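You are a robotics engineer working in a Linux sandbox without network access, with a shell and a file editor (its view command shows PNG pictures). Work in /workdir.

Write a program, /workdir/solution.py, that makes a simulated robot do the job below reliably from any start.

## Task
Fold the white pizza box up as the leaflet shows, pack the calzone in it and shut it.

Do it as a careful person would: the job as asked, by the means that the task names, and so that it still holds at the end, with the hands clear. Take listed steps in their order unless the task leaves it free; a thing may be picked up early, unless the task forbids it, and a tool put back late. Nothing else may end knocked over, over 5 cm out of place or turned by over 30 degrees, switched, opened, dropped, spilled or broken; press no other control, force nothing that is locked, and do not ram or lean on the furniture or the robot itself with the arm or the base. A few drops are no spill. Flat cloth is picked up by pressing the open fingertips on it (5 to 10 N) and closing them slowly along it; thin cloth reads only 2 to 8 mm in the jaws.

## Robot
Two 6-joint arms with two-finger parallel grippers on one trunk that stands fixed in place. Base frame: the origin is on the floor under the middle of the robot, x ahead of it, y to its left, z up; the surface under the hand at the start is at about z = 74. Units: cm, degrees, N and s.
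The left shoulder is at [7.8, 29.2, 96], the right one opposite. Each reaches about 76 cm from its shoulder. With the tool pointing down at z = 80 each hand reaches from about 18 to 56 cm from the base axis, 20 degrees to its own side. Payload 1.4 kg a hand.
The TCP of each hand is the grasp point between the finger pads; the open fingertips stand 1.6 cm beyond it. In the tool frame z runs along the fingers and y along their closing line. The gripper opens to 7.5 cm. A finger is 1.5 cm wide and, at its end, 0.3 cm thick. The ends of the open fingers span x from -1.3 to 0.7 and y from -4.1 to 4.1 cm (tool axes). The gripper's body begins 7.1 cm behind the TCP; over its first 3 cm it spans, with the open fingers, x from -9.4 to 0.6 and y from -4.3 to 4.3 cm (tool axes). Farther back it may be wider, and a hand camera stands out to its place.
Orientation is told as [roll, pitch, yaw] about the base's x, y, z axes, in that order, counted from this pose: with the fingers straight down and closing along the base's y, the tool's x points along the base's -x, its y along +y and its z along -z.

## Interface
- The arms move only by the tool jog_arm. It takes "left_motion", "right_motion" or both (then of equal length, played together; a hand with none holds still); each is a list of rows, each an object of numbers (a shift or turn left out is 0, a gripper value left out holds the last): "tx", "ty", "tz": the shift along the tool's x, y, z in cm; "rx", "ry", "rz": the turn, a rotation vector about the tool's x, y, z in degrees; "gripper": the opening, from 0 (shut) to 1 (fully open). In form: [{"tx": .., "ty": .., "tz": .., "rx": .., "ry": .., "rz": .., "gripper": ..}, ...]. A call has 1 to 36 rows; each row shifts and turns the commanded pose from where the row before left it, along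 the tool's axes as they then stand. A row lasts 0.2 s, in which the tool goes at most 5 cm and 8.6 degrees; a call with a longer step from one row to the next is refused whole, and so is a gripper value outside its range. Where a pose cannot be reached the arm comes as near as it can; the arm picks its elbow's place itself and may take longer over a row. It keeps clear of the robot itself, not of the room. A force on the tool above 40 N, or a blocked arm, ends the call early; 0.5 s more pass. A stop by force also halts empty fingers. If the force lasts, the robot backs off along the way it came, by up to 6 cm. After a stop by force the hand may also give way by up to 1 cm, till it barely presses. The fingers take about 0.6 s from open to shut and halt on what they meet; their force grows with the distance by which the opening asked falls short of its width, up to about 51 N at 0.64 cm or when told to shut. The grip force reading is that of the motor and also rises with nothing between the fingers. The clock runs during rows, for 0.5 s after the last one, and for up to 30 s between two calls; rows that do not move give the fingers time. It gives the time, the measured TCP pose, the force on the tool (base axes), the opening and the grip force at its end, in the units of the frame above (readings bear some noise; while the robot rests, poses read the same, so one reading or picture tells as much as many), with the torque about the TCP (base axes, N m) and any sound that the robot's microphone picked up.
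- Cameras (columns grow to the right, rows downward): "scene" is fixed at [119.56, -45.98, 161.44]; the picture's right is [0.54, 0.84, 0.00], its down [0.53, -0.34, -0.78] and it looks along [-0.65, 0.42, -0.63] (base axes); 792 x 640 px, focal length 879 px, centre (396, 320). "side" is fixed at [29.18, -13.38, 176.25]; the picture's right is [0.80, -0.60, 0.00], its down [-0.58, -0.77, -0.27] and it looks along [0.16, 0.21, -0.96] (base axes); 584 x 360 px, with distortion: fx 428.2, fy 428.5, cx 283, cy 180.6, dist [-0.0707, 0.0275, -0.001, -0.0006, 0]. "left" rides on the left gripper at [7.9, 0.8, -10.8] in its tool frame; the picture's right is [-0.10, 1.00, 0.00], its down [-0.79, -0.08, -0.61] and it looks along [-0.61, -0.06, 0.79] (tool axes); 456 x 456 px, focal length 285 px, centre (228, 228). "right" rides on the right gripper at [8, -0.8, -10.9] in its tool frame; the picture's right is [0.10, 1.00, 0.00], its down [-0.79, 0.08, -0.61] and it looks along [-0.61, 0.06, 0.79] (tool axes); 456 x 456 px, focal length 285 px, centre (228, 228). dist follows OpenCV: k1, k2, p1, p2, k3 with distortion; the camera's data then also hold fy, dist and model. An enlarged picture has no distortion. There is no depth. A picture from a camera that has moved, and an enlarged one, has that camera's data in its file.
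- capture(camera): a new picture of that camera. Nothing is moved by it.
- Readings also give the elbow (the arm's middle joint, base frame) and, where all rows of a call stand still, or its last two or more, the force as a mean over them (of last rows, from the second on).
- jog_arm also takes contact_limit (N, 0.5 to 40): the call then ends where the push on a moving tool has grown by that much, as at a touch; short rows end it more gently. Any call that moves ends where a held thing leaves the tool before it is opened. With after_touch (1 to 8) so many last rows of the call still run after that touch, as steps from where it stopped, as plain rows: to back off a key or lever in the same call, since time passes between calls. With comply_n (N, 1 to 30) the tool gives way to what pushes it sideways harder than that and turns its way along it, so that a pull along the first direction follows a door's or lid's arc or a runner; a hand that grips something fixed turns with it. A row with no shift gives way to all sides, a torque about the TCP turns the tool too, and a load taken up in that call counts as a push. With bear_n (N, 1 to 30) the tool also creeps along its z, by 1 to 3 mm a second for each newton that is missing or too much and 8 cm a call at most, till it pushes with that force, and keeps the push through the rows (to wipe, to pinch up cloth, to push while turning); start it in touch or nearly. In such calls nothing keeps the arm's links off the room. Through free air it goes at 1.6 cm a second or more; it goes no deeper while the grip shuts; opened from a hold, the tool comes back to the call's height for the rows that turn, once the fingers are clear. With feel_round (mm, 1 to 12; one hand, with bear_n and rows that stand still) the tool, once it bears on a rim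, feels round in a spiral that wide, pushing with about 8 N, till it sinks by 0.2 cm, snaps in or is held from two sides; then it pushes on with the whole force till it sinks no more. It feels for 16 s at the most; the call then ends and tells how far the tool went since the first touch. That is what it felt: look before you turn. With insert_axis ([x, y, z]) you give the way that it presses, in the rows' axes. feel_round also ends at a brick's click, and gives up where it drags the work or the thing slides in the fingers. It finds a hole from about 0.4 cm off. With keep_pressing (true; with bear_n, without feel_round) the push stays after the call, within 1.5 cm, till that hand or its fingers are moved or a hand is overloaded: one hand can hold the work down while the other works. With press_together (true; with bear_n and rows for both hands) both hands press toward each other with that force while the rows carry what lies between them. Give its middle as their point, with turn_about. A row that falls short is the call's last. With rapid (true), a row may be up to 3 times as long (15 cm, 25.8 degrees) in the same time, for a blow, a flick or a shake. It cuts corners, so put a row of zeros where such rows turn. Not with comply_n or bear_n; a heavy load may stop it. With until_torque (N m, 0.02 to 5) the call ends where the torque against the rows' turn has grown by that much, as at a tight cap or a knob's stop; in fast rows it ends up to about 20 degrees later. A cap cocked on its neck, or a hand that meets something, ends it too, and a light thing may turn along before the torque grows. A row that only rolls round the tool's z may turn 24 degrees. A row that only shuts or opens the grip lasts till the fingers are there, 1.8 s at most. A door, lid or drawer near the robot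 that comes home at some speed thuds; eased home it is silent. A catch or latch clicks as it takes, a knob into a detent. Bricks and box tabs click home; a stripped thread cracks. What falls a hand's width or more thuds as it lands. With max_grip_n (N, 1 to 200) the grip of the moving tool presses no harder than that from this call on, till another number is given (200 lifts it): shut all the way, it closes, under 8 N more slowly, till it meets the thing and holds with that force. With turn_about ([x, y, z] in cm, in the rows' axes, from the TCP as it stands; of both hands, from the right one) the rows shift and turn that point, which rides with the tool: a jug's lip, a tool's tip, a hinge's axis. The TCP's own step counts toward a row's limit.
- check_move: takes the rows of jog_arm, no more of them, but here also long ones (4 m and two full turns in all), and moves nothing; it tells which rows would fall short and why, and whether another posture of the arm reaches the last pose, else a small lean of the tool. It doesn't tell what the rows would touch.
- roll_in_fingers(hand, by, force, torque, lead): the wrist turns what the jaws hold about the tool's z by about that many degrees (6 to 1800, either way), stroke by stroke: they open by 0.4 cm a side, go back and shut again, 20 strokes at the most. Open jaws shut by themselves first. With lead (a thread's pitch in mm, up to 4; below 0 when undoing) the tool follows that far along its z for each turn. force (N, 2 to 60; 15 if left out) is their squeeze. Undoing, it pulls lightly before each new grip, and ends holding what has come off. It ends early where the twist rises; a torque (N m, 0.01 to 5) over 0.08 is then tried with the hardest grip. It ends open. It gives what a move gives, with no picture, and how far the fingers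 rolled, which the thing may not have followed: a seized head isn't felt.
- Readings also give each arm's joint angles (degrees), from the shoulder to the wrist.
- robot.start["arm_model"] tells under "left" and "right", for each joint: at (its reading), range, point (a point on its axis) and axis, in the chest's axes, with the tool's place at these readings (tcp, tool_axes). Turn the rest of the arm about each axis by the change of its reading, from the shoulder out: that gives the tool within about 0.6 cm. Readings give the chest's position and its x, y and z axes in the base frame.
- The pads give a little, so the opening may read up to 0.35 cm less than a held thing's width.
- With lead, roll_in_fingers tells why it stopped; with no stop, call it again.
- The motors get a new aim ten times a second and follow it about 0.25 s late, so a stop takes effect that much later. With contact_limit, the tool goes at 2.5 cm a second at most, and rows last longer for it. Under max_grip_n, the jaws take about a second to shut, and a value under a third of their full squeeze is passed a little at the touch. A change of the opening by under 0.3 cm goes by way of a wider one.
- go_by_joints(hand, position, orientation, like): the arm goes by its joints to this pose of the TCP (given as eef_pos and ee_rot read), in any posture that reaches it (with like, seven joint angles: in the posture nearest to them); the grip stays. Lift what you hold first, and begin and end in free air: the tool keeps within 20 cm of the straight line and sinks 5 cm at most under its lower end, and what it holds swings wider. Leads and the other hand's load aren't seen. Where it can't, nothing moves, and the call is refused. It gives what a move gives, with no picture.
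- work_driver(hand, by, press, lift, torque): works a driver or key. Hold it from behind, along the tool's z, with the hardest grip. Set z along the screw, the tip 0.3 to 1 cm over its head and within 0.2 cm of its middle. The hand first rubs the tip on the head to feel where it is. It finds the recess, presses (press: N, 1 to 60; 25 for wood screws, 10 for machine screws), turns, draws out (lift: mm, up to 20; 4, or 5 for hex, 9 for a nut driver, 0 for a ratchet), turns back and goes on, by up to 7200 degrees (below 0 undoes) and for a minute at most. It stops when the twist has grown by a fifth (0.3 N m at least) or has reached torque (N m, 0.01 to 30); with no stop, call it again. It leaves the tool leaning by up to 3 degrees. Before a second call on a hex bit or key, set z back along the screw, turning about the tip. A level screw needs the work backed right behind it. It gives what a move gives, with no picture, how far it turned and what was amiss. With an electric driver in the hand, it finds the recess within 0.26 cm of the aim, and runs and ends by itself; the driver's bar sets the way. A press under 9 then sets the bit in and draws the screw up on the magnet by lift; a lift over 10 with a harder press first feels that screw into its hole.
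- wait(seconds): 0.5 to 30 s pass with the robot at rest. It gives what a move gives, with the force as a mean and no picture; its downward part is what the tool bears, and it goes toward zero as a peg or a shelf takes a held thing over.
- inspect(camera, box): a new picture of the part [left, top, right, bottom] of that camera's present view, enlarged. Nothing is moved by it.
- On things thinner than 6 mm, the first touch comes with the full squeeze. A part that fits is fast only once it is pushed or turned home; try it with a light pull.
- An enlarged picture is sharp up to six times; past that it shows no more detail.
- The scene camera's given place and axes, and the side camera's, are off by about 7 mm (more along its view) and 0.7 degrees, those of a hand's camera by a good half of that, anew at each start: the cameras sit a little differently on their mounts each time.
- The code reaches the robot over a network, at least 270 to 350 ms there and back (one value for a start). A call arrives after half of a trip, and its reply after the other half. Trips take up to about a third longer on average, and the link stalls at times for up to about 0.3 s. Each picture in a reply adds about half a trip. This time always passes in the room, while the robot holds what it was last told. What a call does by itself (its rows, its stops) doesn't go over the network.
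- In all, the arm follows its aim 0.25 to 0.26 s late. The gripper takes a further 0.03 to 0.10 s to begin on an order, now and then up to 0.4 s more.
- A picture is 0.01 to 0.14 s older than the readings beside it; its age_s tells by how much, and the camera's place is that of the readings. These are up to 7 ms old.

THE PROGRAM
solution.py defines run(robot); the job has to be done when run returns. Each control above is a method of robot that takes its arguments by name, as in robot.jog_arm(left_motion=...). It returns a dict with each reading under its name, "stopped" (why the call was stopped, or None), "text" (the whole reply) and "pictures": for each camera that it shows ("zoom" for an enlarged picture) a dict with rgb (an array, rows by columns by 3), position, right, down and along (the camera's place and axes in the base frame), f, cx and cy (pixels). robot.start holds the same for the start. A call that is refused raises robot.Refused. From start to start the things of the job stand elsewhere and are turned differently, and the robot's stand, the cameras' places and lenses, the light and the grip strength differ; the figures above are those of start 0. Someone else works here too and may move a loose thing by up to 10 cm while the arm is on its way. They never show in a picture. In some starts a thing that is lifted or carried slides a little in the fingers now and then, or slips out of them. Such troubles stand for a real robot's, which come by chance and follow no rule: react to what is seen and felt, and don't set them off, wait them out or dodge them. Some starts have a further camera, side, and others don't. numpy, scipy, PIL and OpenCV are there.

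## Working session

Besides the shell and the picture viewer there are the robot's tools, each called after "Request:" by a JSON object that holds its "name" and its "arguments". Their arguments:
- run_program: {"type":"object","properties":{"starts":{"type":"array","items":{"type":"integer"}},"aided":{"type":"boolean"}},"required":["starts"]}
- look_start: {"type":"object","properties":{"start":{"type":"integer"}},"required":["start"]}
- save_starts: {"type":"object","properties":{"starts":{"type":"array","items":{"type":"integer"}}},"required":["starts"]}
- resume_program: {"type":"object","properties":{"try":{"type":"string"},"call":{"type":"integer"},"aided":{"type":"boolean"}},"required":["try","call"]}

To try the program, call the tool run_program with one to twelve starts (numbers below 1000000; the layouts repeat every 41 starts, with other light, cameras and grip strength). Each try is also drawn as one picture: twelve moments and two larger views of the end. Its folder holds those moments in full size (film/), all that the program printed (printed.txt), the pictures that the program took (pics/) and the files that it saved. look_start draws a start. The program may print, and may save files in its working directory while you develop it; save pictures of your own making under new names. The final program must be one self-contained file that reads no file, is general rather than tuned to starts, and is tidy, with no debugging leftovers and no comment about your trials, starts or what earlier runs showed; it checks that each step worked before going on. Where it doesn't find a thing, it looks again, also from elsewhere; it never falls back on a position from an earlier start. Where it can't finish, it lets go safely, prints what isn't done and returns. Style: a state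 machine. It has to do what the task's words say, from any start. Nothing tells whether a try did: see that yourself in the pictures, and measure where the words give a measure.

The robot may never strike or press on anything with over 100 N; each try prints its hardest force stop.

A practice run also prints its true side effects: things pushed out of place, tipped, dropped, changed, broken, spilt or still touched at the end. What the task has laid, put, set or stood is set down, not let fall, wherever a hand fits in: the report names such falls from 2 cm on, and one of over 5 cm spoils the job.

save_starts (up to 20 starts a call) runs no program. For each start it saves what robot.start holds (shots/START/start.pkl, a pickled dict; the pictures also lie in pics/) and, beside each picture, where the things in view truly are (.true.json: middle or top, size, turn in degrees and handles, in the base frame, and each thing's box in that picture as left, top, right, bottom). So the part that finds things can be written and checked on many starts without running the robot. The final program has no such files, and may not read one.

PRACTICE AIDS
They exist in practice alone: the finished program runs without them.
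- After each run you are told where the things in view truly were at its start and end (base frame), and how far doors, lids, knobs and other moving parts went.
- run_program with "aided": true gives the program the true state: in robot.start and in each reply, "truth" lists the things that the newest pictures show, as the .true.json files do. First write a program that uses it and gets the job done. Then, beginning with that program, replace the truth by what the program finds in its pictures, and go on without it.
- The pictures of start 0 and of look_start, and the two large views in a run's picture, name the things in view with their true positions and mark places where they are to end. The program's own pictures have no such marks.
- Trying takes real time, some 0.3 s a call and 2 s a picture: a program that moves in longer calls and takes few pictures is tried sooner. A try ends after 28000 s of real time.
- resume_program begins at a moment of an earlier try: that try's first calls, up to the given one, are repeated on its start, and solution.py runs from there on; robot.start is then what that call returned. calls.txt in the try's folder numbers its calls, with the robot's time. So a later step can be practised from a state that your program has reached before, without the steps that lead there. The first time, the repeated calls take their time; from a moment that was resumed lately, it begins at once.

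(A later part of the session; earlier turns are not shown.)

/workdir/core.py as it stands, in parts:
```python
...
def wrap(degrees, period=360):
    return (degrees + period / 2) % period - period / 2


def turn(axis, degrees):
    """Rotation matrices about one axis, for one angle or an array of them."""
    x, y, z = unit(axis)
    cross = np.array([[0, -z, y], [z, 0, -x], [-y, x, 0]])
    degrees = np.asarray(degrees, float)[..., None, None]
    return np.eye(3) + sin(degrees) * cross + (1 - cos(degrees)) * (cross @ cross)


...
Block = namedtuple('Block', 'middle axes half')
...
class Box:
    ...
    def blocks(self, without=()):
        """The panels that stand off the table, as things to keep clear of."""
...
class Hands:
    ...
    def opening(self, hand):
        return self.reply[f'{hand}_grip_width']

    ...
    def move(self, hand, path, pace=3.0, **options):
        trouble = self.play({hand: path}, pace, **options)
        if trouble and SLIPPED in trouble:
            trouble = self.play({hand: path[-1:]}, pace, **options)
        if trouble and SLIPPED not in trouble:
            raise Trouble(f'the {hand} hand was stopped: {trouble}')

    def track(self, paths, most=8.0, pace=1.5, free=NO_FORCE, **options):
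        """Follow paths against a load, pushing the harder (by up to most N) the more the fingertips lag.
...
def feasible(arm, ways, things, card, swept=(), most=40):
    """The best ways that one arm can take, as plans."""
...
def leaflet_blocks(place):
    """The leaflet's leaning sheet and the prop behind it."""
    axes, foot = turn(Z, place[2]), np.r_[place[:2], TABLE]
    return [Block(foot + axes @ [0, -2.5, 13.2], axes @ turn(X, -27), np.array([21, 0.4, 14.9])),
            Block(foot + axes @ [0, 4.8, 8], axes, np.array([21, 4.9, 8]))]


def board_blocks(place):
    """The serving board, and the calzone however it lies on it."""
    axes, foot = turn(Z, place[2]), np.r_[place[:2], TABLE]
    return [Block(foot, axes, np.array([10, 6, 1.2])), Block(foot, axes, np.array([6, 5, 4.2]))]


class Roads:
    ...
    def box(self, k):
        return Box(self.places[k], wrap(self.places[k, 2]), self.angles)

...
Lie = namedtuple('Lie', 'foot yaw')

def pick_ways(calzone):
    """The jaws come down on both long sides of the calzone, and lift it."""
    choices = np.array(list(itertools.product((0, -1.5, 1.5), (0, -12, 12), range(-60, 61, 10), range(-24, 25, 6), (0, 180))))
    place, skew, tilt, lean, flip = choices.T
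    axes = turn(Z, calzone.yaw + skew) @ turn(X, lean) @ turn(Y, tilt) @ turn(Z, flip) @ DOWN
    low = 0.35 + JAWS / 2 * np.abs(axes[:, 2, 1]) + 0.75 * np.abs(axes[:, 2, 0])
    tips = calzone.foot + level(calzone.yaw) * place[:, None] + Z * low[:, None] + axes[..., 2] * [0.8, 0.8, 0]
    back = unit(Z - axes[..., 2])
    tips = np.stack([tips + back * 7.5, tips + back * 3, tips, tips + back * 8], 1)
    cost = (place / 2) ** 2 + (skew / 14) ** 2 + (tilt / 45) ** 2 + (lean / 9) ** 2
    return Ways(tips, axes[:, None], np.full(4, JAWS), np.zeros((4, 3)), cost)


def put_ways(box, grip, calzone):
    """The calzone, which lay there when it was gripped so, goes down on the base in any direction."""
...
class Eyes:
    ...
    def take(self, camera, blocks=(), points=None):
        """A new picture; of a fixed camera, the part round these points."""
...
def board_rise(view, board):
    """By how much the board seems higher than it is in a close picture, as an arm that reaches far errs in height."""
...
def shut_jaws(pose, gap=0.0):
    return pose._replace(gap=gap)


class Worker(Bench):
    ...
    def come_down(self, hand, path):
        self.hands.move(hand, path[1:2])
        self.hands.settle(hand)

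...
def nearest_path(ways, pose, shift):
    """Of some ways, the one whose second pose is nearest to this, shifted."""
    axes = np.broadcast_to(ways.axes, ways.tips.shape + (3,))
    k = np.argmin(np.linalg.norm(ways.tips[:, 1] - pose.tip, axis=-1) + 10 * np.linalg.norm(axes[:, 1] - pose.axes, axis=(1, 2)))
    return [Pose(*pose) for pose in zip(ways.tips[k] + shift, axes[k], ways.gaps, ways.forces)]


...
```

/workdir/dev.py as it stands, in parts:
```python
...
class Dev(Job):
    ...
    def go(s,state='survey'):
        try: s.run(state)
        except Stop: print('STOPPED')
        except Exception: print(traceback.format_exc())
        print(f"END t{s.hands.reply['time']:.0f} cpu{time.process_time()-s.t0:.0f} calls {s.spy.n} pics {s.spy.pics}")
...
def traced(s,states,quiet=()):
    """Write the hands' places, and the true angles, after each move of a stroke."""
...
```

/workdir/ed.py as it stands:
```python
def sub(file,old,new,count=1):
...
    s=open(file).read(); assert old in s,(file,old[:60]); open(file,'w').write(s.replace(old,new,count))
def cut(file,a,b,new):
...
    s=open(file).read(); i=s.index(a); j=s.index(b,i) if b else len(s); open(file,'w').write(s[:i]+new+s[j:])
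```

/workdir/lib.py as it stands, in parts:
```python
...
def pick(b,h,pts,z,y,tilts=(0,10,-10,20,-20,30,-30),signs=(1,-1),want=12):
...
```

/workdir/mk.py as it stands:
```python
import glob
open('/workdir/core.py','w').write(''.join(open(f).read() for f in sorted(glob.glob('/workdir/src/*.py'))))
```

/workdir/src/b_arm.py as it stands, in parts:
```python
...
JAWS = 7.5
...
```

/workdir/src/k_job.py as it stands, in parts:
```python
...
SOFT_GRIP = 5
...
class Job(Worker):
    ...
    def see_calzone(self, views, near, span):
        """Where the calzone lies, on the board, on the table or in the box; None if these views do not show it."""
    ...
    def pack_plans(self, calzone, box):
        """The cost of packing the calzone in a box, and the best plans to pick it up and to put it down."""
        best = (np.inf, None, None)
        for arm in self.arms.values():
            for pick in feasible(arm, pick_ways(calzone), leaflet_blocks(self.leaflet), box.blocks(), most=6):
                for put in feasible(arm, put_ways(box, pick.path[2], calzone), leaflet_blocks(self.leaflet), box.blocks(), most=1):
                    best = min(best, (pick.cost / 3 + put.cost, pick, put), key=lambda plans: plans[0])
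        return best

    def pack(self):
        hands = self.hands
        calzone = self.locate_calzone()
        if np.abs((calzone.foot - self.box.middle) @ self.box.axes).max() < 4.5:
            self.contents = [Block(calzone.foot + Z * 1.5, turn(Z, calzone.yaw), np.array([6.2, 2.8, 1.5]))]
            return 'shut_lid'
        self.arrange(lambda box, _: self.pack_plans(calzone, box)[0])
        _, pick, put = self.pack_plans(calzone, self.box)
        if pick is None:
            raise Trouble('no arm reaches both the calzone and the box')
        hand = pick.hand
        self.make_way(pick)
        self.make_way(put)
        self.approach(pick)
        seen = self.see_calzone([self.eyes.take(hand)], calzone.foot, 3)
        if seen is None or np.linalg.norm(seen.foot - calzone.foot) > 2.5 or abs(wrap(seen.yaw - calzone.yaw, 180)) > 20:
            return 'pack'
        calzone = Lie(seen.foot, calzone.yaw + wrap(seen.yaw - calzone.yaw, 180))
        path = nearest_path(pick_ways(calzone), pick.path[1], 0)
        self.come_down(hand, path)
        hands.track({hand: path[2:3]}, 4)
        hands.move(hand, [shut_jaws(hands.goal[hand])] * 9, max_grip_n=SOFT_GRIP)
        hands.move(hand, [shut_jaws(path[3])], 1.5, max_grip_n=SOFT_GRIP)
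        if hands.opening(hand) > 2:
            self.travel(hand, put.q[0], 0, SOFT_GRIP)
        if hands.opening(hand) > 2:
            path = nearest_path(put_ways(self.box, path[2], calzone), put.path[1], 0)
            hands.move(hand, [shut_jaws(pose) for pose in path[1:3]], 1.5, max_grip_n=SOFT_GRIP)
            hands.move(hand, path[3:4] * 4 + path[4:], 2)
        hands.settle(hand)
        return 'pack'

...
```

```bash
cd /workdir; cat > /tmp/e.py <<'EOF'
from ed import *
sub('k_job',"""            for pick in feasible(arm, pick_ways(calzone), leaflet_blocks(self.leaflet), box.blocks(), most=6):""",
"""            for pick in feasible(arm, pick_ways(calzone), leaflet_blocks(self.leaflet), box.blocks(), beside, 6):""")
sub('k_job',"""        best = (np.inf, None, None)
        for arm in self.arms.values():
            for pick""","""        best, beside = (np.inf, None, None), [board_blocks(self.board)[0], calzone_block(calzone)]
        for arm in self.arms.values():
            for pick""")
sub('k_job',"""[Block(calzone.foot + Z * 1.5, turn(Z, calzone.yaw), np.array([6.2, 2.8, 1.5]))]""","[calzone_block(calzone)]")
sub('g_folds',"""def pick_ways(calzone):""","""def calzone_block(calzone):
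    return Block(calzone.foot + Z * 1.5, turn(Z, calzone.yaw), np.array([6.2, 2.8, 1.5]))


def pick_ways(calzone):""")
cut('k_job',"        seen = self.see_calzone([self.eyes.take(hand)], calzone.foot, 3)","        if hands.opening(hand) > 2:\n            self.travel",
"""        view = self.eyes.take(hand)
        rise = Z * board_rise(view, self.board)
        view.position = view.position - rise
        seen = self.see_calzone([view], calzone.foot, 4)
        if seen is None or np.linalg.norm(seen.foot - calzone.foot) > 3.5 or abs(wrap(seen.yaw - calzone.yaw, 180)) > 20:
            return 'pack'
        calzone = Lie(seen.foot, calzone.yaw + wrap(seen.yaw - calzone.yaw, 180) / 2)
        path = nearest_path(pick_ways(calzone), pick.path[1], rise)
        self.come_down(hand, path)
        hands.track({hand: path[2:3]}, 3)
        grip = shut_jaws(hands.goal[hand])
        grip = grip._replace(force=grip.force - Z * 1.5)
        hands.move(hand, [shut_jaws(grip, JAWS)] * 3 + [grip] * 9, max_grip_n=SOFT_GRIP)
        hands.move(hand, [shut_jaws(path[3])], 1.5, max_grip_n=SOFT_GRIP)
""")
sub('k_job',"put_ways(self.box, path[2], calzone), put.path[1], 0)","put_ways(self.box, path[2]._replace(tip=path[2].tip - rise), calzone), put.path[1], 0)")
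EOF
cat ed.py; python3 /tmp/e.py && python3 mk.py; sed -n '/def pack(self)/,/def shut_lid/p' src/k_job.py; cat src/b_arm.py
```

```text
def sub(file,old,new,count=1):
    file=file if '/' in file else 'src/'+file.replace('.py','')+'.py'
    s=open(file).read(); assert old in s,(file,old[:60]); open(file,'w').write(s.replace(old,new,count))
def cut(file,a,b,new):
    file=file if '/' in file else 'src/'+file.replace('.py','')+'.py'
    s=open(file).read(); i=s.index(a); j=s.index(b,i) if b else len(s); open(file,'w').write(s[:i]+new+s[j:])
    def pack(self):
        hands = self.hands
        calzone = self.locate_calzone()
        if np.abs((calzone.foot - self.box.middle) @ self.box.axes).max() < 4.5:
            self.contents = [calzone_block(calzone)]
            return 'shut_lid'
        self.arrange(lambda box, _: self.pack_plans(calzone, box)[0])
        _, pick, put = self.pack_plans(calzone, self.box)
        if pick is None:
            raise Trouble('no arm reaches both the calzone and the box')
        hand = pick.hand
        self.make_way(pick)
        self.make_way(put)
        self.approach(pick)
        view = self.eyes.take(hand)
        rise = Z * board_rise(view, self.board)
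        view.position = view.position - rise
        seen = self.see_calzone([view], calzone.foot, 4)
        if seen is None or np.linalg.norm(seen.foot - calzone.foot) > 3.5 or abs(wrap(seen.yaw - calzone.yaw, 180)) > 20:
            return 'pack'
        calzone = Lie(seen.foot, calzone.yaw + wrap(seen.yaw - calzone.yaw, 180) / 2)
        path = nearest_path(pick_ways(calzone), pick.path[1], rise)
        self.come_down(hand, path)
        hands.track({hand: path[2:3]}, 3)
        grip = shut_jaws(hands.goal[hand])
        grip = grip._replace(force=grip.force - Z * 1.5)
        hands.move(hand, [shut_jaws(grip, JAWS)] * 3 + [grip] * 9, max_grip_n=SOFT_GRIP)
        hands.move(hand, [shut_jaws(path[3])], 1.5, max_grip_n=SOFT_GRIP)
        if hands.opening(hand) > 2:
            self.travel(hand, put.q[0], 0, SOFT_GRIP)
        if hands.opening(hand) > 2:
            path = nearest_path(put_ways(self.box, path[2]._replace(tip=path[2].tip - rise), calzone), put.path[1], 0)
            hands.move(hand, [shut_jaws(pose) for pose in path[1:3]], 1.5, max_grip_n=SOFT_GRIP)
            hands.move(hand, path[3:4] * 4 + path[4:], 2)
        hands.settle(hand)
        return 'pack'

    def shut_lid(self):


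# ---------------------------------------------------------------- the arms

JOINTS = [0, 1, 3, 4, 5, 6]
MIDDLE = np.array([0, 0, 0, 0, 90.0, 0])
DOWN = np.diag([-1.0, 1.0, -1.0])
TIP = 1.6
NO_FORCE = np.zeros(3)
JAWS = 7.5
# Spots on the hand, in tool axes from the middle between the fingertips.
FINGERTIPS, HEEL = np.zeros(3), np.array([-9.2, 0, -8.9])
STIFFNESS = np.array([75, 75, 75, 13, 12, 10.0])
# The robot takes an arm for blocked when a joint is about 10 degrees from where it is told to be.
MOST_STRAIN = 7.5
NEAREST_WRIST = 11.0
# Balls (x, y, z, radius) round the hand, in tool axes from the middle between the fingertips.
FINGER = np.array([(-0.2, 0, -0.6, 0.6), (-0.8, 0.2, -2.2, 1.2), (-1.7, 0.5, -4.4, 2.0), (-1.2, 0.8, -7.2, 1.8),
                   (-4.6, 0.8, -7.2, 1.8)])
PALM = np.array([(-1.6, 3.0, -10.3, 2.4), (-1.6, -3.0, -10.3, 2.4), (-7.2, 3.0, -10.3, 2.4), (-7.2, -3.0, -10.3, 2.4),
                 (-4.4, 0, -12.0, 3.6), (-4.4, 0, -17.5, 3.6), (1.5, 0, -14.5, 1.3), (4.8, 0, -14.0, 1.3),
                 (8.6, 0, -13.2, 2.2)])
LINK_RADII = np.array([4.5, 3.8, 4.6, 3.2, 3.2, 3.2, 3.2, 3.6, 4.4, 3.4, 3.4, 3.4, 3.4])
RADII = np.r_[FINGER[:, 3], FINGER[:, 3], PALM[:, 3], LINK_RADII]
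FINGER_BALLS = 2 * len(FINGER)


def hand_balls(tip, axes, gap):
    half = np.asarray(gap, float)[..., None, None] / 2 * Y
    finger = FINGER[:, :3] + half
    return tip[..., None, :] + np.concatenate([finger, finger * [1, -1, 1], PALM[:, :3] + 0 * half], -2) @ inverse(axes)


class Arm:
    """Kinematics of one arm. A pose is the point between the fingertips and the tool's axes."""

    def __init__(self, start, hand):
        self.name, model = hand, start['arm_model'][hand]
        mirror = np.sign(model['axis'][0][2])
        self.signs = np.array([mirror, 1, 1, 1, mirror, mirror])
        at = self.angles(model['at'])
        points = np.array(model['point'])[JOINTS] + start['chest position']
        self.limits = np.sort([self.angles(end) for end in np.transpose(model['range'])], 0).T
        self.foot = points[0] * [1, 1, 0]
        flat = (points - self.foot) @ turn(Z, at[0])
        upper, fore = flat[2] - flat[1], flat[3] - flat[2]
        self.shoulder = flat[1] * [1, 0, 1]
        self.upper, self.fore = np.linalg.norm(upper), np.linalg.norm(fore)
        self.bend = np.degrees(np.arctan2(fore[0], fore[2])) - at[1] - at[2]
        pitch = at[1:4].sum()
        down = np.array([sin(pitch), 0, cos(pitch)])
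        self.neck = (flat[4] - flat[3]) @ down
        wrist = points[3] + self.neck * apply(turn(Z, at[0]), down)
        self.hand = np.array(model['tool_axes']) @ (np.add(model['tcp'], start['chest position']) - wrist) + TIP * Z
        self.offsets, self.sag = np.zeros(6), np.zeros(6)

    def angles(self, reading):
        """Joint readings, counted the same way round on both arms."""
        return MIDDLE + self.signs * (np.array(reading, float)[JOINTS] - MIDDLE)

    def chain(self, q):
        """Points on the six joint axes, the axes, and the pose."""
        q = np.asarray(q, float)
        out, side = level(q[..., 0]), level(q[..., 0] + 90)

        def ray(angle):
            return out * sin(angle)[..., None] + Z * cos(angle)[..., None]

        pitch = q[..., 1:4].sum(-1)
        shoulder = self.foot + out * self.shoulder[0] + Z * self.shoulder[2]
        elbow = shoulder + self.upper * ray(q[..., 1])
        neck = elbow + self.fore * ray(q[..., 1] + q[..., 2] + self.bend)
        wrist = neck + self.neck * ray(pitch)
        axes = turn(Z, q[..., 0]) @ turn(Y, pitch - 180) @ turn(X, 90 - q[..., 4]) @ turn(Z, -q[..., 5]) @ DOWN
        points = np.stack([self.foot + 0 * out, shoulder, elbow, neck, wrist, wrist], -2)
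        lines = np.stack([Z + 0 * out, side, side, side, ray(pitch + 90), axes[..., 2]], -2)
        return points, lines, wrist + apply(axes, self.hand), axes

    def pose(self, q):
        return self.chain(q)[2:]

    def solve(self, tip, axes):
        """Joint angles for poses, and how many degrees they keep from the nearest limit."""
        wrist = tip - apply(axes, self.hand) - self.foot
        q1 = bearing(wrist)
        local = turn(Z, -q1) @ axes @ DOWN
        pitch = 180 + np.degrees(np.arctan2(local[..., 0, 2], local[..., 2, 2]))
        q5 = 90 + np.degrees(np.arcsin(np.clip(local[..., 1, 2], -1, 1)))
        q6 = -np.degrees(np.arctan2(local[..., 1, 0], local[..., 1, 1]))
        out = np.hypot(wrist[..., 0], wrist[..., 1]) - self.shoulder[0] - self.neck * sin(pitch)
        up = wrist[..., 2] - self.shoulder[2] - self.neck * cos(pitch)
        stretch = (out ** 2 + up ** 2 - self.upper ** 2 - self.fore ** 2) / (2 * self.upper * self.fore)
        elbow = np.degrees(np.arccos(np.clip(stretch, -1, 1)))
        q2 = np.degrees(np.arctan2(out, up) - np.arctan2(self.fore * sin(elbow), self.upper + self.fore * cos(elbow)))
        q3 = elbow - self.bend
        q = np.stack(np.broadcast_arrays(q1, q2, q3, pitch - q2 - q3, q5, q6), -1)
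        room = np.minimum(q - self.limits[:, 0], self.limits[:, 1] - q).min(-1)
        room = np.minimum(room, 2 * (np.hypot(wrist[..., 0], wrist[..., 1]) - NEAREST_WRIST))
        return q, np.minimum(room, (elbow - 22) / 2 - 100 * np.maximum(stretch - 1, 0))

    def outreach(self, q):
        """By how much the wrist is farther out from the first joint's axis than it must be."""
        return ((self.chain(q)[0][..., 4, :] - self.foot) * level(q[..., 0])).sum(-1) - NEAREST_WRIST

    def balls(self, q, gap=0.0):
        """Middles of the balls that enclose the arm; their radii are RADII."""
        points, lines, tip, axes = self.chain(q)
        shoulder, elbow, neck, wrist = (points[..., k, :] for k in range(1, 5))
        fore = unit(neck - elbow)
        crook = neck - self.fore * cos(self.bend) * (
            fore * cos(self.bend) - np.cross(lines[..., 2, :], fore) * sin(self.bend))
        links = [wrist - 6.0 * lines[..., 4, :], (neck + wrist) / 2 - 4.0 * lines[..., 4, :]]
        links += [neck + (crook - neck) * share for share in (0, 0.2, 0.4, 0.6, 0.8, 1.0)]
        links += [elbow + (shoulder - elbow) * share for share in (0, 0.2, 0.4, 0.6, 0.8)]
        return np.concatenate([hand_balls(tip, axes, gap), np.stack(links, -2)], -2)

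    def load(self, q):
        """Torque of the arm's own weight on each joint, N m."""
        points, lines, tip, axes = self.chain(q)
        middles = [(points[..., 1, :] + points[..., 2, :]) / 2, (points[..., 2, :] + points[..., 3, :]) / 2,
                   points[..., 4, :], points[..., 4, :], tip + apply(axes, [-4, 0, -12.6])]
        total = 0
        for link, (mass, middle) in enumerate(zip((1.3, 0.9, 0.4, 0.4, 0.75), middles), 1):
            torque = np.sum(lines * np.cross(middle[..., None, :] - points, -0.0981 * mass * Z), -1)
            total = total + torque * (np.arange(6) <= link)
        return total

    def error(self, q):
        """True joint angles less those that the motors read."""
        return self.offsets + self.sag * self.load(q)

    def levers(self, q, spot=FINGERTIPS):
        """How far a spot on the hand moves for a turn of each joint, cm per radian."""
        points, lines, tip, axes = self.chain(q)
        return np.cross(lines, (tip + apply(axes, spot))[..., None, :] - points)

    def give(self, q):
        """How far a force moves the fingertips, cm per N."""
        levers = self.levers(q)
        return levers.T @ (levers / STIFFNESS[:, None]) / 100

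    def strain(self, q, force, spot=FINGERTIPS):
        """By how many degrees the joints give when a spot on the hand presses with this force."""
        return np.degrees(apply(self.levers(q, spot), force) / 100 / STIFFNESS)

    def told(self, q, force=NO_FORCE, spot=FINGERTIPS):
        """The joint angles to ask for, so that the arm truly stands at these and presses with this force."""
        strain = self.strain(q, force, spot)
        strain = strain / np.maximum(np.abs(strain).max(-1, keepdims=True) / MOST_STRAIN, 1)
        return np.clip(q - self.error(q) + strain, *self.limits.T)

    def shells(self, q, gap, force=NO_FORCE):
        """The arm's balls where they truly are, and where the robot's own guard takes them to be."""
        return np.stack([self.balls(q, gap), self.balls(self.told(q, force), gap)], -3)


def arm_gap(these, those, radii=RADII):
    """The least distance between two arms' shells; leading dimensions broadcast."""
    these, those = (np.float32(shells - [30, 0, 95]) for shells in (these, those))
    squares = (these ** 2).sum(-1)[..., None] + (those ** 2).sum(-1)[..., None, :] - 2 * these @ inverse(those)
    return (np.sqrt(np.abs(squares)) - np.float32(radii[:, None] + radii)).min((-1, -2, -3))
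```

```bash
cd /workdir; cat > solution.py <<'EOF'
import sys; sys.path.insert(0,'/workdir')
from dev import *
def run(robot):
    d=Dev(robot); d.LIMIT=2700; d.TROUBLES=5; d.SHARE=.7; traced(d,['roll_front','shut_lid','pack','break_crease']); d.go()
EOF
```

```text
(no output)
```

Request:
{"name": "run_program", "arguments": {"starts": [124,127,135,145,123,128,142,125,136,147,129,130], "aided": true}}

```text
start 124: the program ran to its end; ended at 282 s after 129 calls; force stops 0; side effects: none; picture: runs/087_start124/film.png
truly, at the start (base frame, cm): white pizza box middle [46.9, 19.1, 74.1], turned 75.0 degrees; calzone middle [69.1, -7.4, 76.7], turned 170.0 degrees; white pizza box inside top [46.7, 19.2, 74.3], turned 75.0 degrees; white pizza box back wall middle [35.5, 22.2, 74.1], turned to -0.0 degrees (shut 90.0, open 0.0); white pizza box right back ear middle [38.5, 33.1, 74.1], turned to 0.0 degrees (shut 90.0, open 0.0); white pizza box lid middle [24.6, 25.2, 74.1], turned to 0.0 degrees (shut 90.0, open 0.0); white pizza box right lid wing middle [26.9, 35.2, 74.1], turned to 0.0 degrees (shut 90.0, open 0.0); white pizza box left back ear middle [32.6, 11.3, 74.1], turned to 0.0 degrees (shut 90.0, open 0.0); white pizza box right side middle [49.9, 30.0, 74.1], turned to 0.0 degrees (shut 90.0, open 0.0); white pizza box left lid wing middle [21.5, 15.4, 74.1], turned to 0.0 degrees (shut 90.0, open 0.0); white pizza box lid flap middle [14.1, 28.0, 74.1], turned to 0.0 degrees (shut 90.0, open 0.0); white pizza box left side middle [43.9, 8.2, 74.1], turned to 0.0 degrees (shut 90.0, open 0.0); white pizza box front wall middle [58.3, 16.0, 74.1], turned to -0.0 degrees (shut 90.0, open 0.0); white pizza box right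 front ear middle [61.2, 26.9, 74.1], turned to -0.0 degrees (shut 90.0, open 0.0); white pizza box wall top middle [61.2, 15.2, 74.1], turned to -0.0 degrees (shut 90.0, open 0.0); pizza box leaflet middle [64.3, 44.3, 87.3], turned -47.0 degrees
truly, at the end (base frame, cm): white pizza box middle [32.0, 36.6, 74.1], turned 60.0 degrees; calzone middle [69.1, -7.4, 76.7], turned 170.0 degrees; white pizza box inside top [31.8, 36.7, 74.3], turned 60.0 degrees; white pizza box front wall middle [42.2, 30.7, 74.1], turned to -0.0 degrees (shut 90.0, open 0.0); white pizza box wall top middle [44.8, 29.2, 74.2], turned to 0.4 degrees (shut 90.0, open 0.0); white pizza box left front ear middle [36.5, 20.9, 74.2], turned to 0.2 degrees (shut 90.0, open 0.0); white pizza box back wall middle [21.7, 42.5, 74.2], turned to 0.0 degrees (shut 90.0, open 0.0); white pizza box inner wall middle [47.3, 27.7, 74.2], turned to -0.0 degrees (shut 90.0, open 0.0); white pizza box right side middle [37.6, 46.4, 74.2], turned to 0.2 degrees (shut 90.0, open 0.0); white pizza box right back ear middle [27.4, 52.3, 74.2], turned to 0.2 degrees (shut 90.0, open 0.0); white pizza box left side middle [26.3, 26.8, 74.2], turned to 0.3 degrees (shut 90.0, open 0.0); white pizza box right front ear middle [47.8, 40.5, 74.2], turned to 0.2 degrees (shut 90.0, open 0.0); white pizza box left back ear middle [16.1, 32.7, 74.2], turned to 0.1 degrees (shut 90.0, open 0.0); white pizza box lid middle [11.9, 48.1, 74.2], turned to -0.0 degrees (shut 90.0, open 0.0); white pizza box right lid wing middle [16.8, 57.2, 74.2], turned to 0.3 degrees (shut 90.0, open 0.0); white pizza box left lid wing middle [6.5, 39.4, 74.2], turned to 0.4 degrees (shut 90.0, open 0.0)
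truly, parts that move: white pizza box back wall turns from 90 (shut) to 0 (open) degrees: -0 at the start, -0 to 0.1 on the way, 0 at the end; white pizza box right back ear turns from 90 (shut) to 0 (open) degrees: 0 at the start, 0 to 0.3 on the way, 0.2 at the end; white pizza box lid turns from 90 (shut) to 0 (open) degrees: 0 at the start, -0.1 to 0.1 on the way, -0 at the end; white pizza box right lid wing turns from 90 (shut) to 0 (open) degrees: 0 at the start, 0 to 0.3 on the way, 0.3 at the end; white pizza box left back ear turns from 90 (shut) to 0 (open) degrees: 0 at the start, 0 to 0.1 on the way, 0.1 at the end; white pizza box right side turns from 90 (shut) to 0 (open) degrees: 0 at the start, 0 to 0.3 on the way, 0.2 at the end; white pizza box left lid wing turns from 90 (shut) to 0 (open) degrees: 0 at the start, 0 to 0.4 on the way, 0.4 at the end; white pizza box lid flap turns from 90 (shut) to 0 (open) degrees: 0 at the start, 0 to 0 on the way, 0 at the end

start 127: the program ran to its end; ended at 2106 s after 1125 calls; force stops 1, the hardest at 40 N; side effects: none; picture: runs/087_start127/film.png
truly, at the start (base frame, cm): white pizza box middle [49.2, 16.6, 74.1], turned -13.0 degrees; calzone middle [53.8, -17.3, 76.7], turned -132.0 degrees; white pizza box inside top [49.3, 16.8, 74.3], turned -13.0 degrees; white pizza box left side middle [38.2, 19.2, 74.1], turned to -0.0 degrees (shut 90.0, open 0.0); white pizza box left back ear middle [40.9, 30.6, 74.1], turned to 0.0 degrees (shut 90.0, open 0.0); white pizza box left front ear middle [35.5, 7.7, 74.1], turned to -0.0 degrees (shut 90.0, open 0.0); white pizza box back wall middle [51.9, 28.1, 74.1], turned to -0.0 degrees (shut 90.0, open 0.0);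 white pizza box front wall middle [46.5, 5.1, 74.1], turned to -0.0 degrees (shut 90.0, open 0.0); white pizza box wall top middle [45.9, 2.2, 74.1], turned to -0.0 degrees (shut 90.0, open 0.0); white pizza box left lid wing middle [44.5, 41.8, 74.1], turned to 0.0 degrees (shut 90.0, open 0.0); white pizza box inner wall middle [45.2, -0.7, 74.1], turned to -0.0 degrees (shut 90.0, open 0.0); white pizza box right side middle [60.2, 14.0, 74.1], turned to 0.0 degrees (shut 90.0, open 0.0); white pizza box lid middle [54.5, 39.1, 74.1], turned to 0.0 degrees (shut 90.0, open 0.0); white pizza box right back ear middle [62.9, 25.5, 74.1], turned to 0.0 degrees (shut 90.0, open 0.0); white pizza box right front ear middle [57.6, 2.6, 74.1], turned to -0.0 degrees (shut 90.0, open 0.0); serving board middle [53.7, -17.3, 74.6], turned 138.0 degrees
truly, at the end (base frame, cm): white pizza box middle [47.8, -3.1, 74.1], turned 7.0 degrees; calzone middle [48.2, -1.1, 75.8], turned 134.0 degrees; white pizza box inside top [47.8, -3.0, 74.3], turned 7.0 degrees; white pizza box lid flap middle [45.2, 18.1, 94.5], turned to 49.6 degrees (shut 90.0, open 0.0); white pizza box wall top middle [48.9, -11.9, 79.5], turned to 83.5 degrees (shut 90.0, open 0.0); white pizza box front wall middle [48.9, -12.3, 76.8], turned to 89.5 degrees (shut 90.0, open 0.0); white pizza box inner wall middle [48.8, -11.5, 76.9], turned to 95.7 degrees (shut 90.0, open 0.0); white pizza box left front ear middle [43.1, -12.6, 76.9], turned to 89.9 degrees (shut 90.0, open 0.0); white pizza box right front ear middle [54.6, -11.2, 76.9], turned to 89.9 degrees (shut 90.0, open 0.0); white pizza box lid middle [45.7, 14.4, 85.0], turned to 18.5 degrees (shut 90.0, open 0.0); white pizza box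 right lid wing middle [54.5, 13.9, 86.4], turned to 75.9 degrees (shut 90.0, open 0.0); white pizza box left lid wing middle [37.2, 11.8, 86.4], turned to 76.2 degrees (shut 90.0, open 0.0); serving board middle [55.8, -19.8, 74.6], turned 124.0 degrees; white pizza box left side middle [39.2, -4.2, 76.8], turned to 88.8 degrees (shut 90.0, open 0.0); white pizza box right side middle [56.4, -2.1, 76.8], turned to 88.8 degrees (shut 90.0, open 0.0); white pizza box back wall middle [46.4, 8.0, 75.9], turned to 40.7 degrees (shut 90.0, open 0.0)
truly, parts that move: white pizza box left side turns from 90 (shut) to 0 (open) degrees: -0 at the start, -0 to 140.5 on the way, 88.8 at the end; white pizza box left back ear turns from 90 (shut) to 0 (open) degrees: 0 at the start, -12.1 to 156 on the way, 93.2 at the end; white pizza box left front ear turns from 90 (shut) to 0 (open) degrees: -0 at the start, -12.1 to 154.8 on the way, 89.9 at the end; white pizza box back wall turns from 90 (shut) to 0 (open) degrees: -0 at the start, -0.6 to 91 on the way, 40.7 at the end; white pizza box front wall turns from 90 (shut) to 0 (open) degrees: -0 at the start, -6.1 to 91.8 on the way, 89.5 at the end; white pizza box wall top turns from 90 (shut) to 0 (open) degrees: -0 at the start, -0 to 87.7 on the way, 83.5 at the end; white pizza box left lid wing turns from 90 (shut) to 0 (open) degrees: 0 at the start, 0 to 145.6 on the way, 76.2 at the end; white pizza box inner wall turns from 90 (shut) to 0 (open) degrees: -0 at the start, -0 to 127.5 on the way, 95.7 at the end

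start 135: the program ran to its end; ended at 1756 s after 951 calls; force stops 0; side effects: takeout calzone on the floor; picture: runs/087_start135/film.png
truly, at the start (base frame, cm): white pizza box middle [33.7, 8.3, 74.1], turned 21.0 degrees; calzone middle [60.5, -4.8, 76.7], turned -93.0 degrees; white pizza box inside top [33.7, 8.4, 74.3], turned 21.0 degrees; white pizza box back wall middle [29.5, 19.3, 74.1], turned to -0.0 degrees (shut 90.0, open 0.0); white pizza box right back ear middle [40.1, 23.3, 74.1], turned to 0.0 degrees (shut 90.0, open 0.0); white pizza box lid middle [25.5, 29.9, 74.1], turned to 0.0 degrees (shut 90.0, open 0.0); white pizza box right side middle [44.3, 12.3, 74.1], turned to 0.0 degrees (shut 90.0, open 0.0); white pizza box right lid wing middle [35.0, 33.9, 74.1], turned to 0.0 degrees (shut 90.0, open 0.0); white pizza box left back ear middle [19.0, 15.3, 74.1], turned to 0.0 degrees (shut 90.0, open 0.0); pizza box leaflet middle [54.4, 37.8, 87.3], turned -47.0 degrees; white pizza box left lid wing middle [15.8, 26.6, 74.1], turned to 0.0 degrees (shut 90.0, open 0.0); white pizza box left side middle [23.1, 4.3, 74.1], turned to -0.0 degrees (shut 90.0, open 0.0); white pizza box lid flap middle [21.7, 40.1, 74.1], turned to 0.0 degrees (shut 90.0, open 0.0); white pizza box front wall middle [37.9, -2.8, 74.1], turned to -0.0 degrees (shut 90.0, open 0.0); white pizza box right front ear middle [48.4, 1.3, 74.1], turned to -0.0 degrees (shut 90.0, open 0.0); white pizza box wall top middle [39.0, -5.6, 74.1], turned to -0.0 degrees (shut 90.0, open 0.0)
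truly, at the end (base frame, cm): white pizza box middle [38.5, -34.5, 10.6], turned -110.0 degrees; calzone middle [31.0, -20.0, 1.3], turned -10.0 degrees; serving board middle [60.4, -4.8, 74.6], turned 177.0 degrees; pizza box leaflet middle [57.9, 39.5, 87.3], turned -45.0 degrees
truly, parts that move: white pizza box back wall turns from 90 (shut) to 0 (open) degrees: -0 at the start, -0.6 to 90.9 on the way, 48.9 at the end; white pizza box right back ear turns from 90 (shut) to 0 (open) degrees: 0 at the start, -33.2 to 160.6 on the way, 96.7 at the end; white pizza box lid turns from 90 (shut) to 0 (open) degrees: 0 at the start, -2.4 to 40.1 on the way, 23.2 at the end; white pizza box right side turns from 90 (shut) to 0 (open) degrees: 0 at the start, 0 to 148 on the way, 89.3 at the end; white pizza box right lid wing turns from 90 (shut) to 0 (open) degrees: 0 at the start, 0 to 147.6 on the way, 72.9 at the end; white pizza box left back ear turns from 90 (shut) to 0 (open) degrees: 0 at the start, -48.5 to 153.8 on the way, 92.6 at the end; white pizza box left lid wing turns from 90 (shut) to 0 (open) degrees: 0 at the start, 0 to 144.1 on the way, 75.8 at the end; white pizza box left side turns from 90 (shut) to 0 (open) degrees: -0 at the start, -0 to 151.8 on the way, 88.6 at the end

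start 145: the program ran to its end; ended at 2059 s after 1136 calls; force stops 0; side effects: none; picture: runs/087_start145/film.png
truly, at the start (base frame, cm): white pizza box middle [38.5, 2.6, 74.1], turned 48.0 degrees; calzone middle [62.6, -18.0, 76.7], turned -144.0 degrees; white pizza box inside top [38.4, 2.7, 74.3], turned 48.0 degrees; white pizza box back wall middle [29.8, 10.5, 74.1], turned to -0.0 degrees (shut 90.0, open 0.0); white pizza box left back ear middle [22.2, 2.1, 74.1], turned to 0.0 degrees (shut 90.0, open 0.0); white pizza box lid middle [21.4, 18.1, 74.1], turned to 0.0 degrees (shut 90.0, open 0.0); white pizza box left lid wing middle [14.2, 10.7, 74.1], turned to 0.0 degrees (shut 90.0, open 0.0); white pizza box right back ear middle [37.4, 18.9, 74.1], turned to 0.0 degrees (shut 90.0, open 0.0); white pizza box left side middle [30.9, -5.8, 74.1], turned to 0.0 degrees (shut 90.0, open 0.0); white pizza box right lid wing middle [28.1, 26.0, 74.1], turned to 0.0 degrees (shut 90.0, open 0.0); white pizza box right side middle [46.1, 11.0, 74.1], turned to 0.0 degrees (shut 90.0, open 0.0); white pizza box lid flap middle [13.4, 25.4, 74.1], turned to 0.0 degrees (shut 90.0, open 0.0); white pizza box front wall middle [47.3, -5.4, 74.1], turned to -0.0 degrees (shut 90.0, open 0.0); white pizza box left front ear middle [39.6, -13.7, 74.1], turned to -0.0 degrees (shut 90.0, open 0.0); white pizza box wall top middle [49.5, -7.4, 74.1], turned to -0.0 degrees (shut 90.0, open 0.0); white pizza box right front ear middle [54.8, 3.1, 74.1], turned to -0.0 degrees (shut 90.0, open 0.0)
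truly, at the end (base frame, cm): white pizza box middle [55.0, -18.1, 74.1], turned 21.0 degrees; calzone middle [55.7, -18.5, 75.8], turned 177.0 degrees; white pizza box inside top [54.9, -17.9, 74.3], turned 21.0 degrees; white pizza box lid flap middle [47.9, 0.2, 95.3], turned to 54.5 degrees (shut 90.0, open 0.0); white pizza box left lid wing middle [41.5, -7.1, 86.8], turned to 78.2 degrees (shut 90.0, open 0.0); white pizza box lid middle [48.9, -2.4, 85.6], turned to 19.6 degrees (shut 90.0, open 0.0); white pizza box right lid wing middle [57.6, -0.9, 86.8], turned to 78.1 degrees (shut 90.0, open 0.0); white pizza box left back ear middle [46.5, -12.1, 76.8], turned to 92.5 degrees (shut 90.0, open 0.0); white pizza box back wall middle [51.0, -7.8, 76.0], turned to 44.0 degrees (shut 90.0, open 0.0); white pizza box left side middle [46.8, -21.2, 76.8], turned to 89.1 degrees (shut 90.0, open 0.0); white pizza box right back ear middle [57.2, -8.0, 76.8], turned to 94.6 degrees (shut 90.0, open 0.0); white pizza box right side middle [63.1, -15.0, 76.8], turned to 89.2 degrees (shut 90.0, open 0.0); white pizza box wall top middle [58.1, -26.4, 79.5], turned to 80.7 degrees (shut 90.0, open 0.0); white pizza box left front ear middle [52.8, -28.4, 76.8], turned to 89.6 degrees (shut 90.0, open 0.0); white pizza box inner wall middle [58.0, -26.0, 76.9], turned to 98.5 degrees (shut 90.0, open 0.0); white pizza box front wall middle [58.3, -26.7, 76.8], turned to 89.5 degrees (shut 90.0, open 0.0)
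truly, parts that move: white pizza box back wall turns from 90 (shut) to 0 (open) degrees: -0 at the start, -8.8 to 90.7 on the way, 44 at the end; white pizza box left back ear turns from 90 (shut) to 0 (open) degrees: 0 at the start, -37.1 to 155.8 on the way, 92.5 at the end; white pizza box lid turns from 90 (shut) to 0 (open) degrees: 0 at the start, -3.1 to 39.8 on the way, 19.6 at the end; white pizza box left lid wing turns from 90 (shut) to 0 (open) degrees: 0 at the start, 0 to 144.1 on the way, 78.2 at the end; white pizza box right back ear turns from 90 (shut) to 0 (open) degrees: 0 at the start, -64.8 to 158.3 on the way, 94.6 at the end; white pizza box left side turns from 90 (shut) to 0 (open) degrees: 0 at the start, 0 to 148.9 on the way, 89.1 at the end; white pizza box right lid wing turns from 90 (shut) to 0 (open) degrees: 0 at the start, 0 to 143.1 on the way, 78.1 at the end; white pizza box right side turns from 90 (shut) to 0 (open) degrees: 0 at the start, 0 to 156.7 on the way, 89.2 at the end

start 123: the program ran to its end; ended at 743 s after 379 calls; force stops 0; side effects: none; picture: runs/087_start123/film.png
truly, at the start (base frame, cm): white pizza box middle [35.4, 15.1, 74.1], turned 70.0 degrees; calzone middle [58.7, -9.1, 76.7], turned -80.0 degrees; white pizza box inside top [35.2, 15.1, 74.3], turned 70.0 degrees; white pizza box right side middle [39.3, 25.7, 74.1], turned to 0.0 degrees (shut 90.0, open 0.0); white pizza box right back ear middle [28.2, 29.7, 74.1], turned to 0.0 degrees (shut 90.0, open 0.0); white pizza box back wall middle [24.3, 19.1, 74.1], turned to -0.0 degrees (shut 90.0, open 0.0); pizza box leaflet middle [56.5, 37.6, 87.3], turned -55.0 degrees; white pizza box right front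 ear middle [50.3, 21.6, 74.1], turned to -0.0 degrees (shut 90.0, open 0.0); white pizza box right lid wing middle [16.9, 32.8, 74.1], turned to 0.0 degrees (shut 90.0, open 0.0); white pizza box front wall middle [46.5, 11.0, 74.1], turned to -0.0 degrees (shut 90.0, open 0.0); white pizza box lid middle [13.7, 23.0, 74.1], turned to 0.0 degrees (shut 90.0, open 0.0); white pizza box left side middle [31.5, 4.5, 74.1], turned to 0.0 degrees (shut 90.0, open 0.0); white pizza box left back ear middle [20.5, 8.5, 74.1], turned to 0.0 degrees (shut 90.0, open 0.0); white pizza box wall top middle [49.3, 10.0, 74.1], turned to -0.0 degrees (shut 90.0, open 0.0); white pizza box inner wall middle [52.1, 9.0, 74.1], turned to -0.0 degrees (shut 90.0, open 0.0); white pizza box left lid wing middle [9.8, 13.5, 74.1], turned to 0.0 degrees (shut 90.0, open 0.0)
truly, at the end (base frame, cm): white pizza box middle [37.7, 18.8, 74.2], turned 30.0 degrees; calzone middle [58.7, -9.1, 76.7], turned -80.0 degrees; white pizza box inside top [37.7, 18.9, 74.3], turned 30.0 degrees; white pizza box right back ear middle [38.7, 29.2, 77.2], turned to 94.4 degrees (shut 90.0, open 0.0); white pizza box left front ear middle [36.6, 8.0, 77.4], turned to 91.6 degrees (shut 90.0, open 0.0); white pizza box right side middle [45.5, 23.3, 76.8], turned to 82.6 degrees (shut 90.0, open 0.0); white pizza box back wall middle [31.8, 29.0, 74.2], turned to -0.2 degrees (shut 90.0, open 0.0); white pizza box inner wall middle [46.5, 3.7, 75.4], turned to 27.1 degrees (shut 90.0, open 0.0); white pizza box front wall middle [43.7, 8.5, 74.1], turned to 0.0 degrees (shut 90.0, open 0.0); white pizza box wall top middle [45.2, 5.9, 74.2], turned to 1.1 degrees (shut 90.0, open 0.0); white pizza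 box right front ear middle [47.4, 14.3, 77.2], turned to 93.2 degrees (shut 90.0, open 0.0); white pizza box left side middle [29.7, 14.1, 76.8], turned to 76.9 degrees (shut 90.0, open 0.0); white pizza box left back ear middle [23.5, 24.1, 76.7], turned to -7.9 degrees (shut 90.0, open 0.0); white pizza box lid middle [26.2, 38.8, 74.1], turned to 0.1 degrees (shut 90.0, open 0.0); white pizza box right lid wing middle [34.9, 44.2, 74.2], turned to 0.0 degrees (shut 90.0, open 0.0); pizza box leaflet middle [56.5, 37.6, 87.3], turned -55.0 degrees
truly, parts that move: white pizza box right side turns from 90 (shut) to 0 (open) degrees: 0 at the start, 0 to 151.4 on the way, 82.6 at the end; white pizza box right back ear turns from 90 (shut) to 0 (open) degrees: 0 at the start, -47 to 157.6 on the way, 94.4 at the end; white pizza box back wall turns from 90 (shut) to 0 (open) degrees: -0 at the start, -0.4 to 1.9 on the way, -0.2 at the end; white pizza box right front ear turns from 90 (shut) to 0 (open) degrees: -0 at the start, -47.1 to 156.2 on the way, 93.2 at the end; white pizza box right lid wing turns from 90 (shut) to 0 (open) degrees: 0 at the start, 0 to 0 on the way, 0 at the end; white pizza box front wall turns from 90 (shut) to 0 (open) degrees: -0 at the start, -7.3 to 0.3 on the way, 0 at the end; white pizza box lid turns from 90 (shut) to 0 (open) degrees: 0 at the start, -0.1 to 0.2 on the way, 0.1 at the end; white pizza box left side turns from 90 (shut) to 0 (open) degrees: 0 at the start, 0 to 143.4 on the way, 76.9 at the end

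start 128: the program ran to its end; ended at 1710 s after 938 calls; force stops 0; side effects: takeout box on the floor; picture: runs/087_start128/film.png
truly, at the start (base frame, cm): white pizza box middle [29.2, 7.2, 74.1], turned 46.0 degrees; calzone middle [66.6, -18.4, 76.7], turned 19.0 degrees; white pizza box inside top [29.1, 7.3, 74.3], turned 46.0 degrees; white pizza box right side middle [37.1, 15.3, 74.1], turned to 0.0 degrees (shut 90.0, open 0.0); white pizza box right back ear middle [28.7, 23.5, 74.1], turned to 0.0 degrees (shut 90.0, open 0.0); pizza box leaflet middle [57.9, 22.4, 87.3], turned -42.0 degrees; white pizza box right front ear middle [45.5, 7.0, 74.1], turned to -0.0 degrees (shut 90.0, open 0.0); white pizza box back wall middle [20.8, 15.5, 74.1], turned to -0.0 degrees (shut 90.0, open 0.0); white pizza box right lid wing middle [19.6, 31.0, 74.1], turned to 0.0 degrees (shut 90.0, open 0.0); white pizza box front wall middle [37.7, -1.1, 74.1], turned to -0.0 degrees (shut 90.0, open 0.0); white pizza box wall top middle [39.8, -3.2, 74.1], turned to -0.0 degrees (shut 90.0, open 0.0); white pizza box lid middle [12.7, 23.4, 74.1], turned to 0.0 degrees (shut 90.0, open 0.0); white pizza box inner wall middle [41.9, -5.2, 74.1], turned to -0.0 degrees (shut 90.0, open 0.0); white pizza box left side middle [21.3, -0.9, 74.1], turned to 0.0 degrees (shut 90.0, open 0.0); white pizza box left back ear middle [12.9, 7.3, 74.1], turned to 0.0 degrees (shut 90.0, open 0.0); white pizza box left front ear middle [29.7, -9.1, 74.1], turned to -0.0 degrees (shut 90.0, open 0.0)
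truly, at the end (base frame, cm): white pizza box middle [32.8, -51.5, 0.1], turned -102.0 degrees; calzone middle [29.1, -50.7, 1.8], turned -85.0 degrees; serving board middle [66.6, -18.5, 74.6], turned -71.0 degrees; pizza box leaflet middle [57.9, 22.4, 87.3], turned -42.0 degrees
truly, parts that move: white pizza box right side turns from 90 (shut) to 0 (open) degrees: 0 at the start, 0 to 146.5 on the way, 90.7 at the end; white pizza box right back ear turns from 90 (shut) to 0 (open) degrees: 0 at the start, -27.9 to 149.4 on the way, 88.6 at the end; white pizza box right front ear turns from 90 (shut) to 0 (open) degrees: -0 at the start, -27.9 to 145.5 on the way, 89.6 at the end; white pizza box back wall turns from 90 (shut) to 0 (open) degrees: -0 at the start, -0.4 to 90.5 on the way, 59.4 at the end; white pizza box right lid wing turns from 90 (shut) to 0 (open) degrees: 0 at the start, 0 to 146.9 on the way, 77.9 at the end; white pizza box front wall turns from 90 (shut) to 0 (open) degrees: -0 at the start, -7 to 90.6 on the way, 89.5 at the end; white pizza box wall top turns from 90 (shut) to 0 (open) degrees: -0 at the start, -0 to 90.5 on the way, 86.7 at the end; white pizza box lid turns from 90 (shut) to 0 (open) degrees: 0 at the start, -2.6 to 39.7 on the way, 32.1 at the end

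start 142: the program ran to its end; ended at 1548 s after 854 calls; force stops 0; side effects: none; picture: runs/087_start142/film.png
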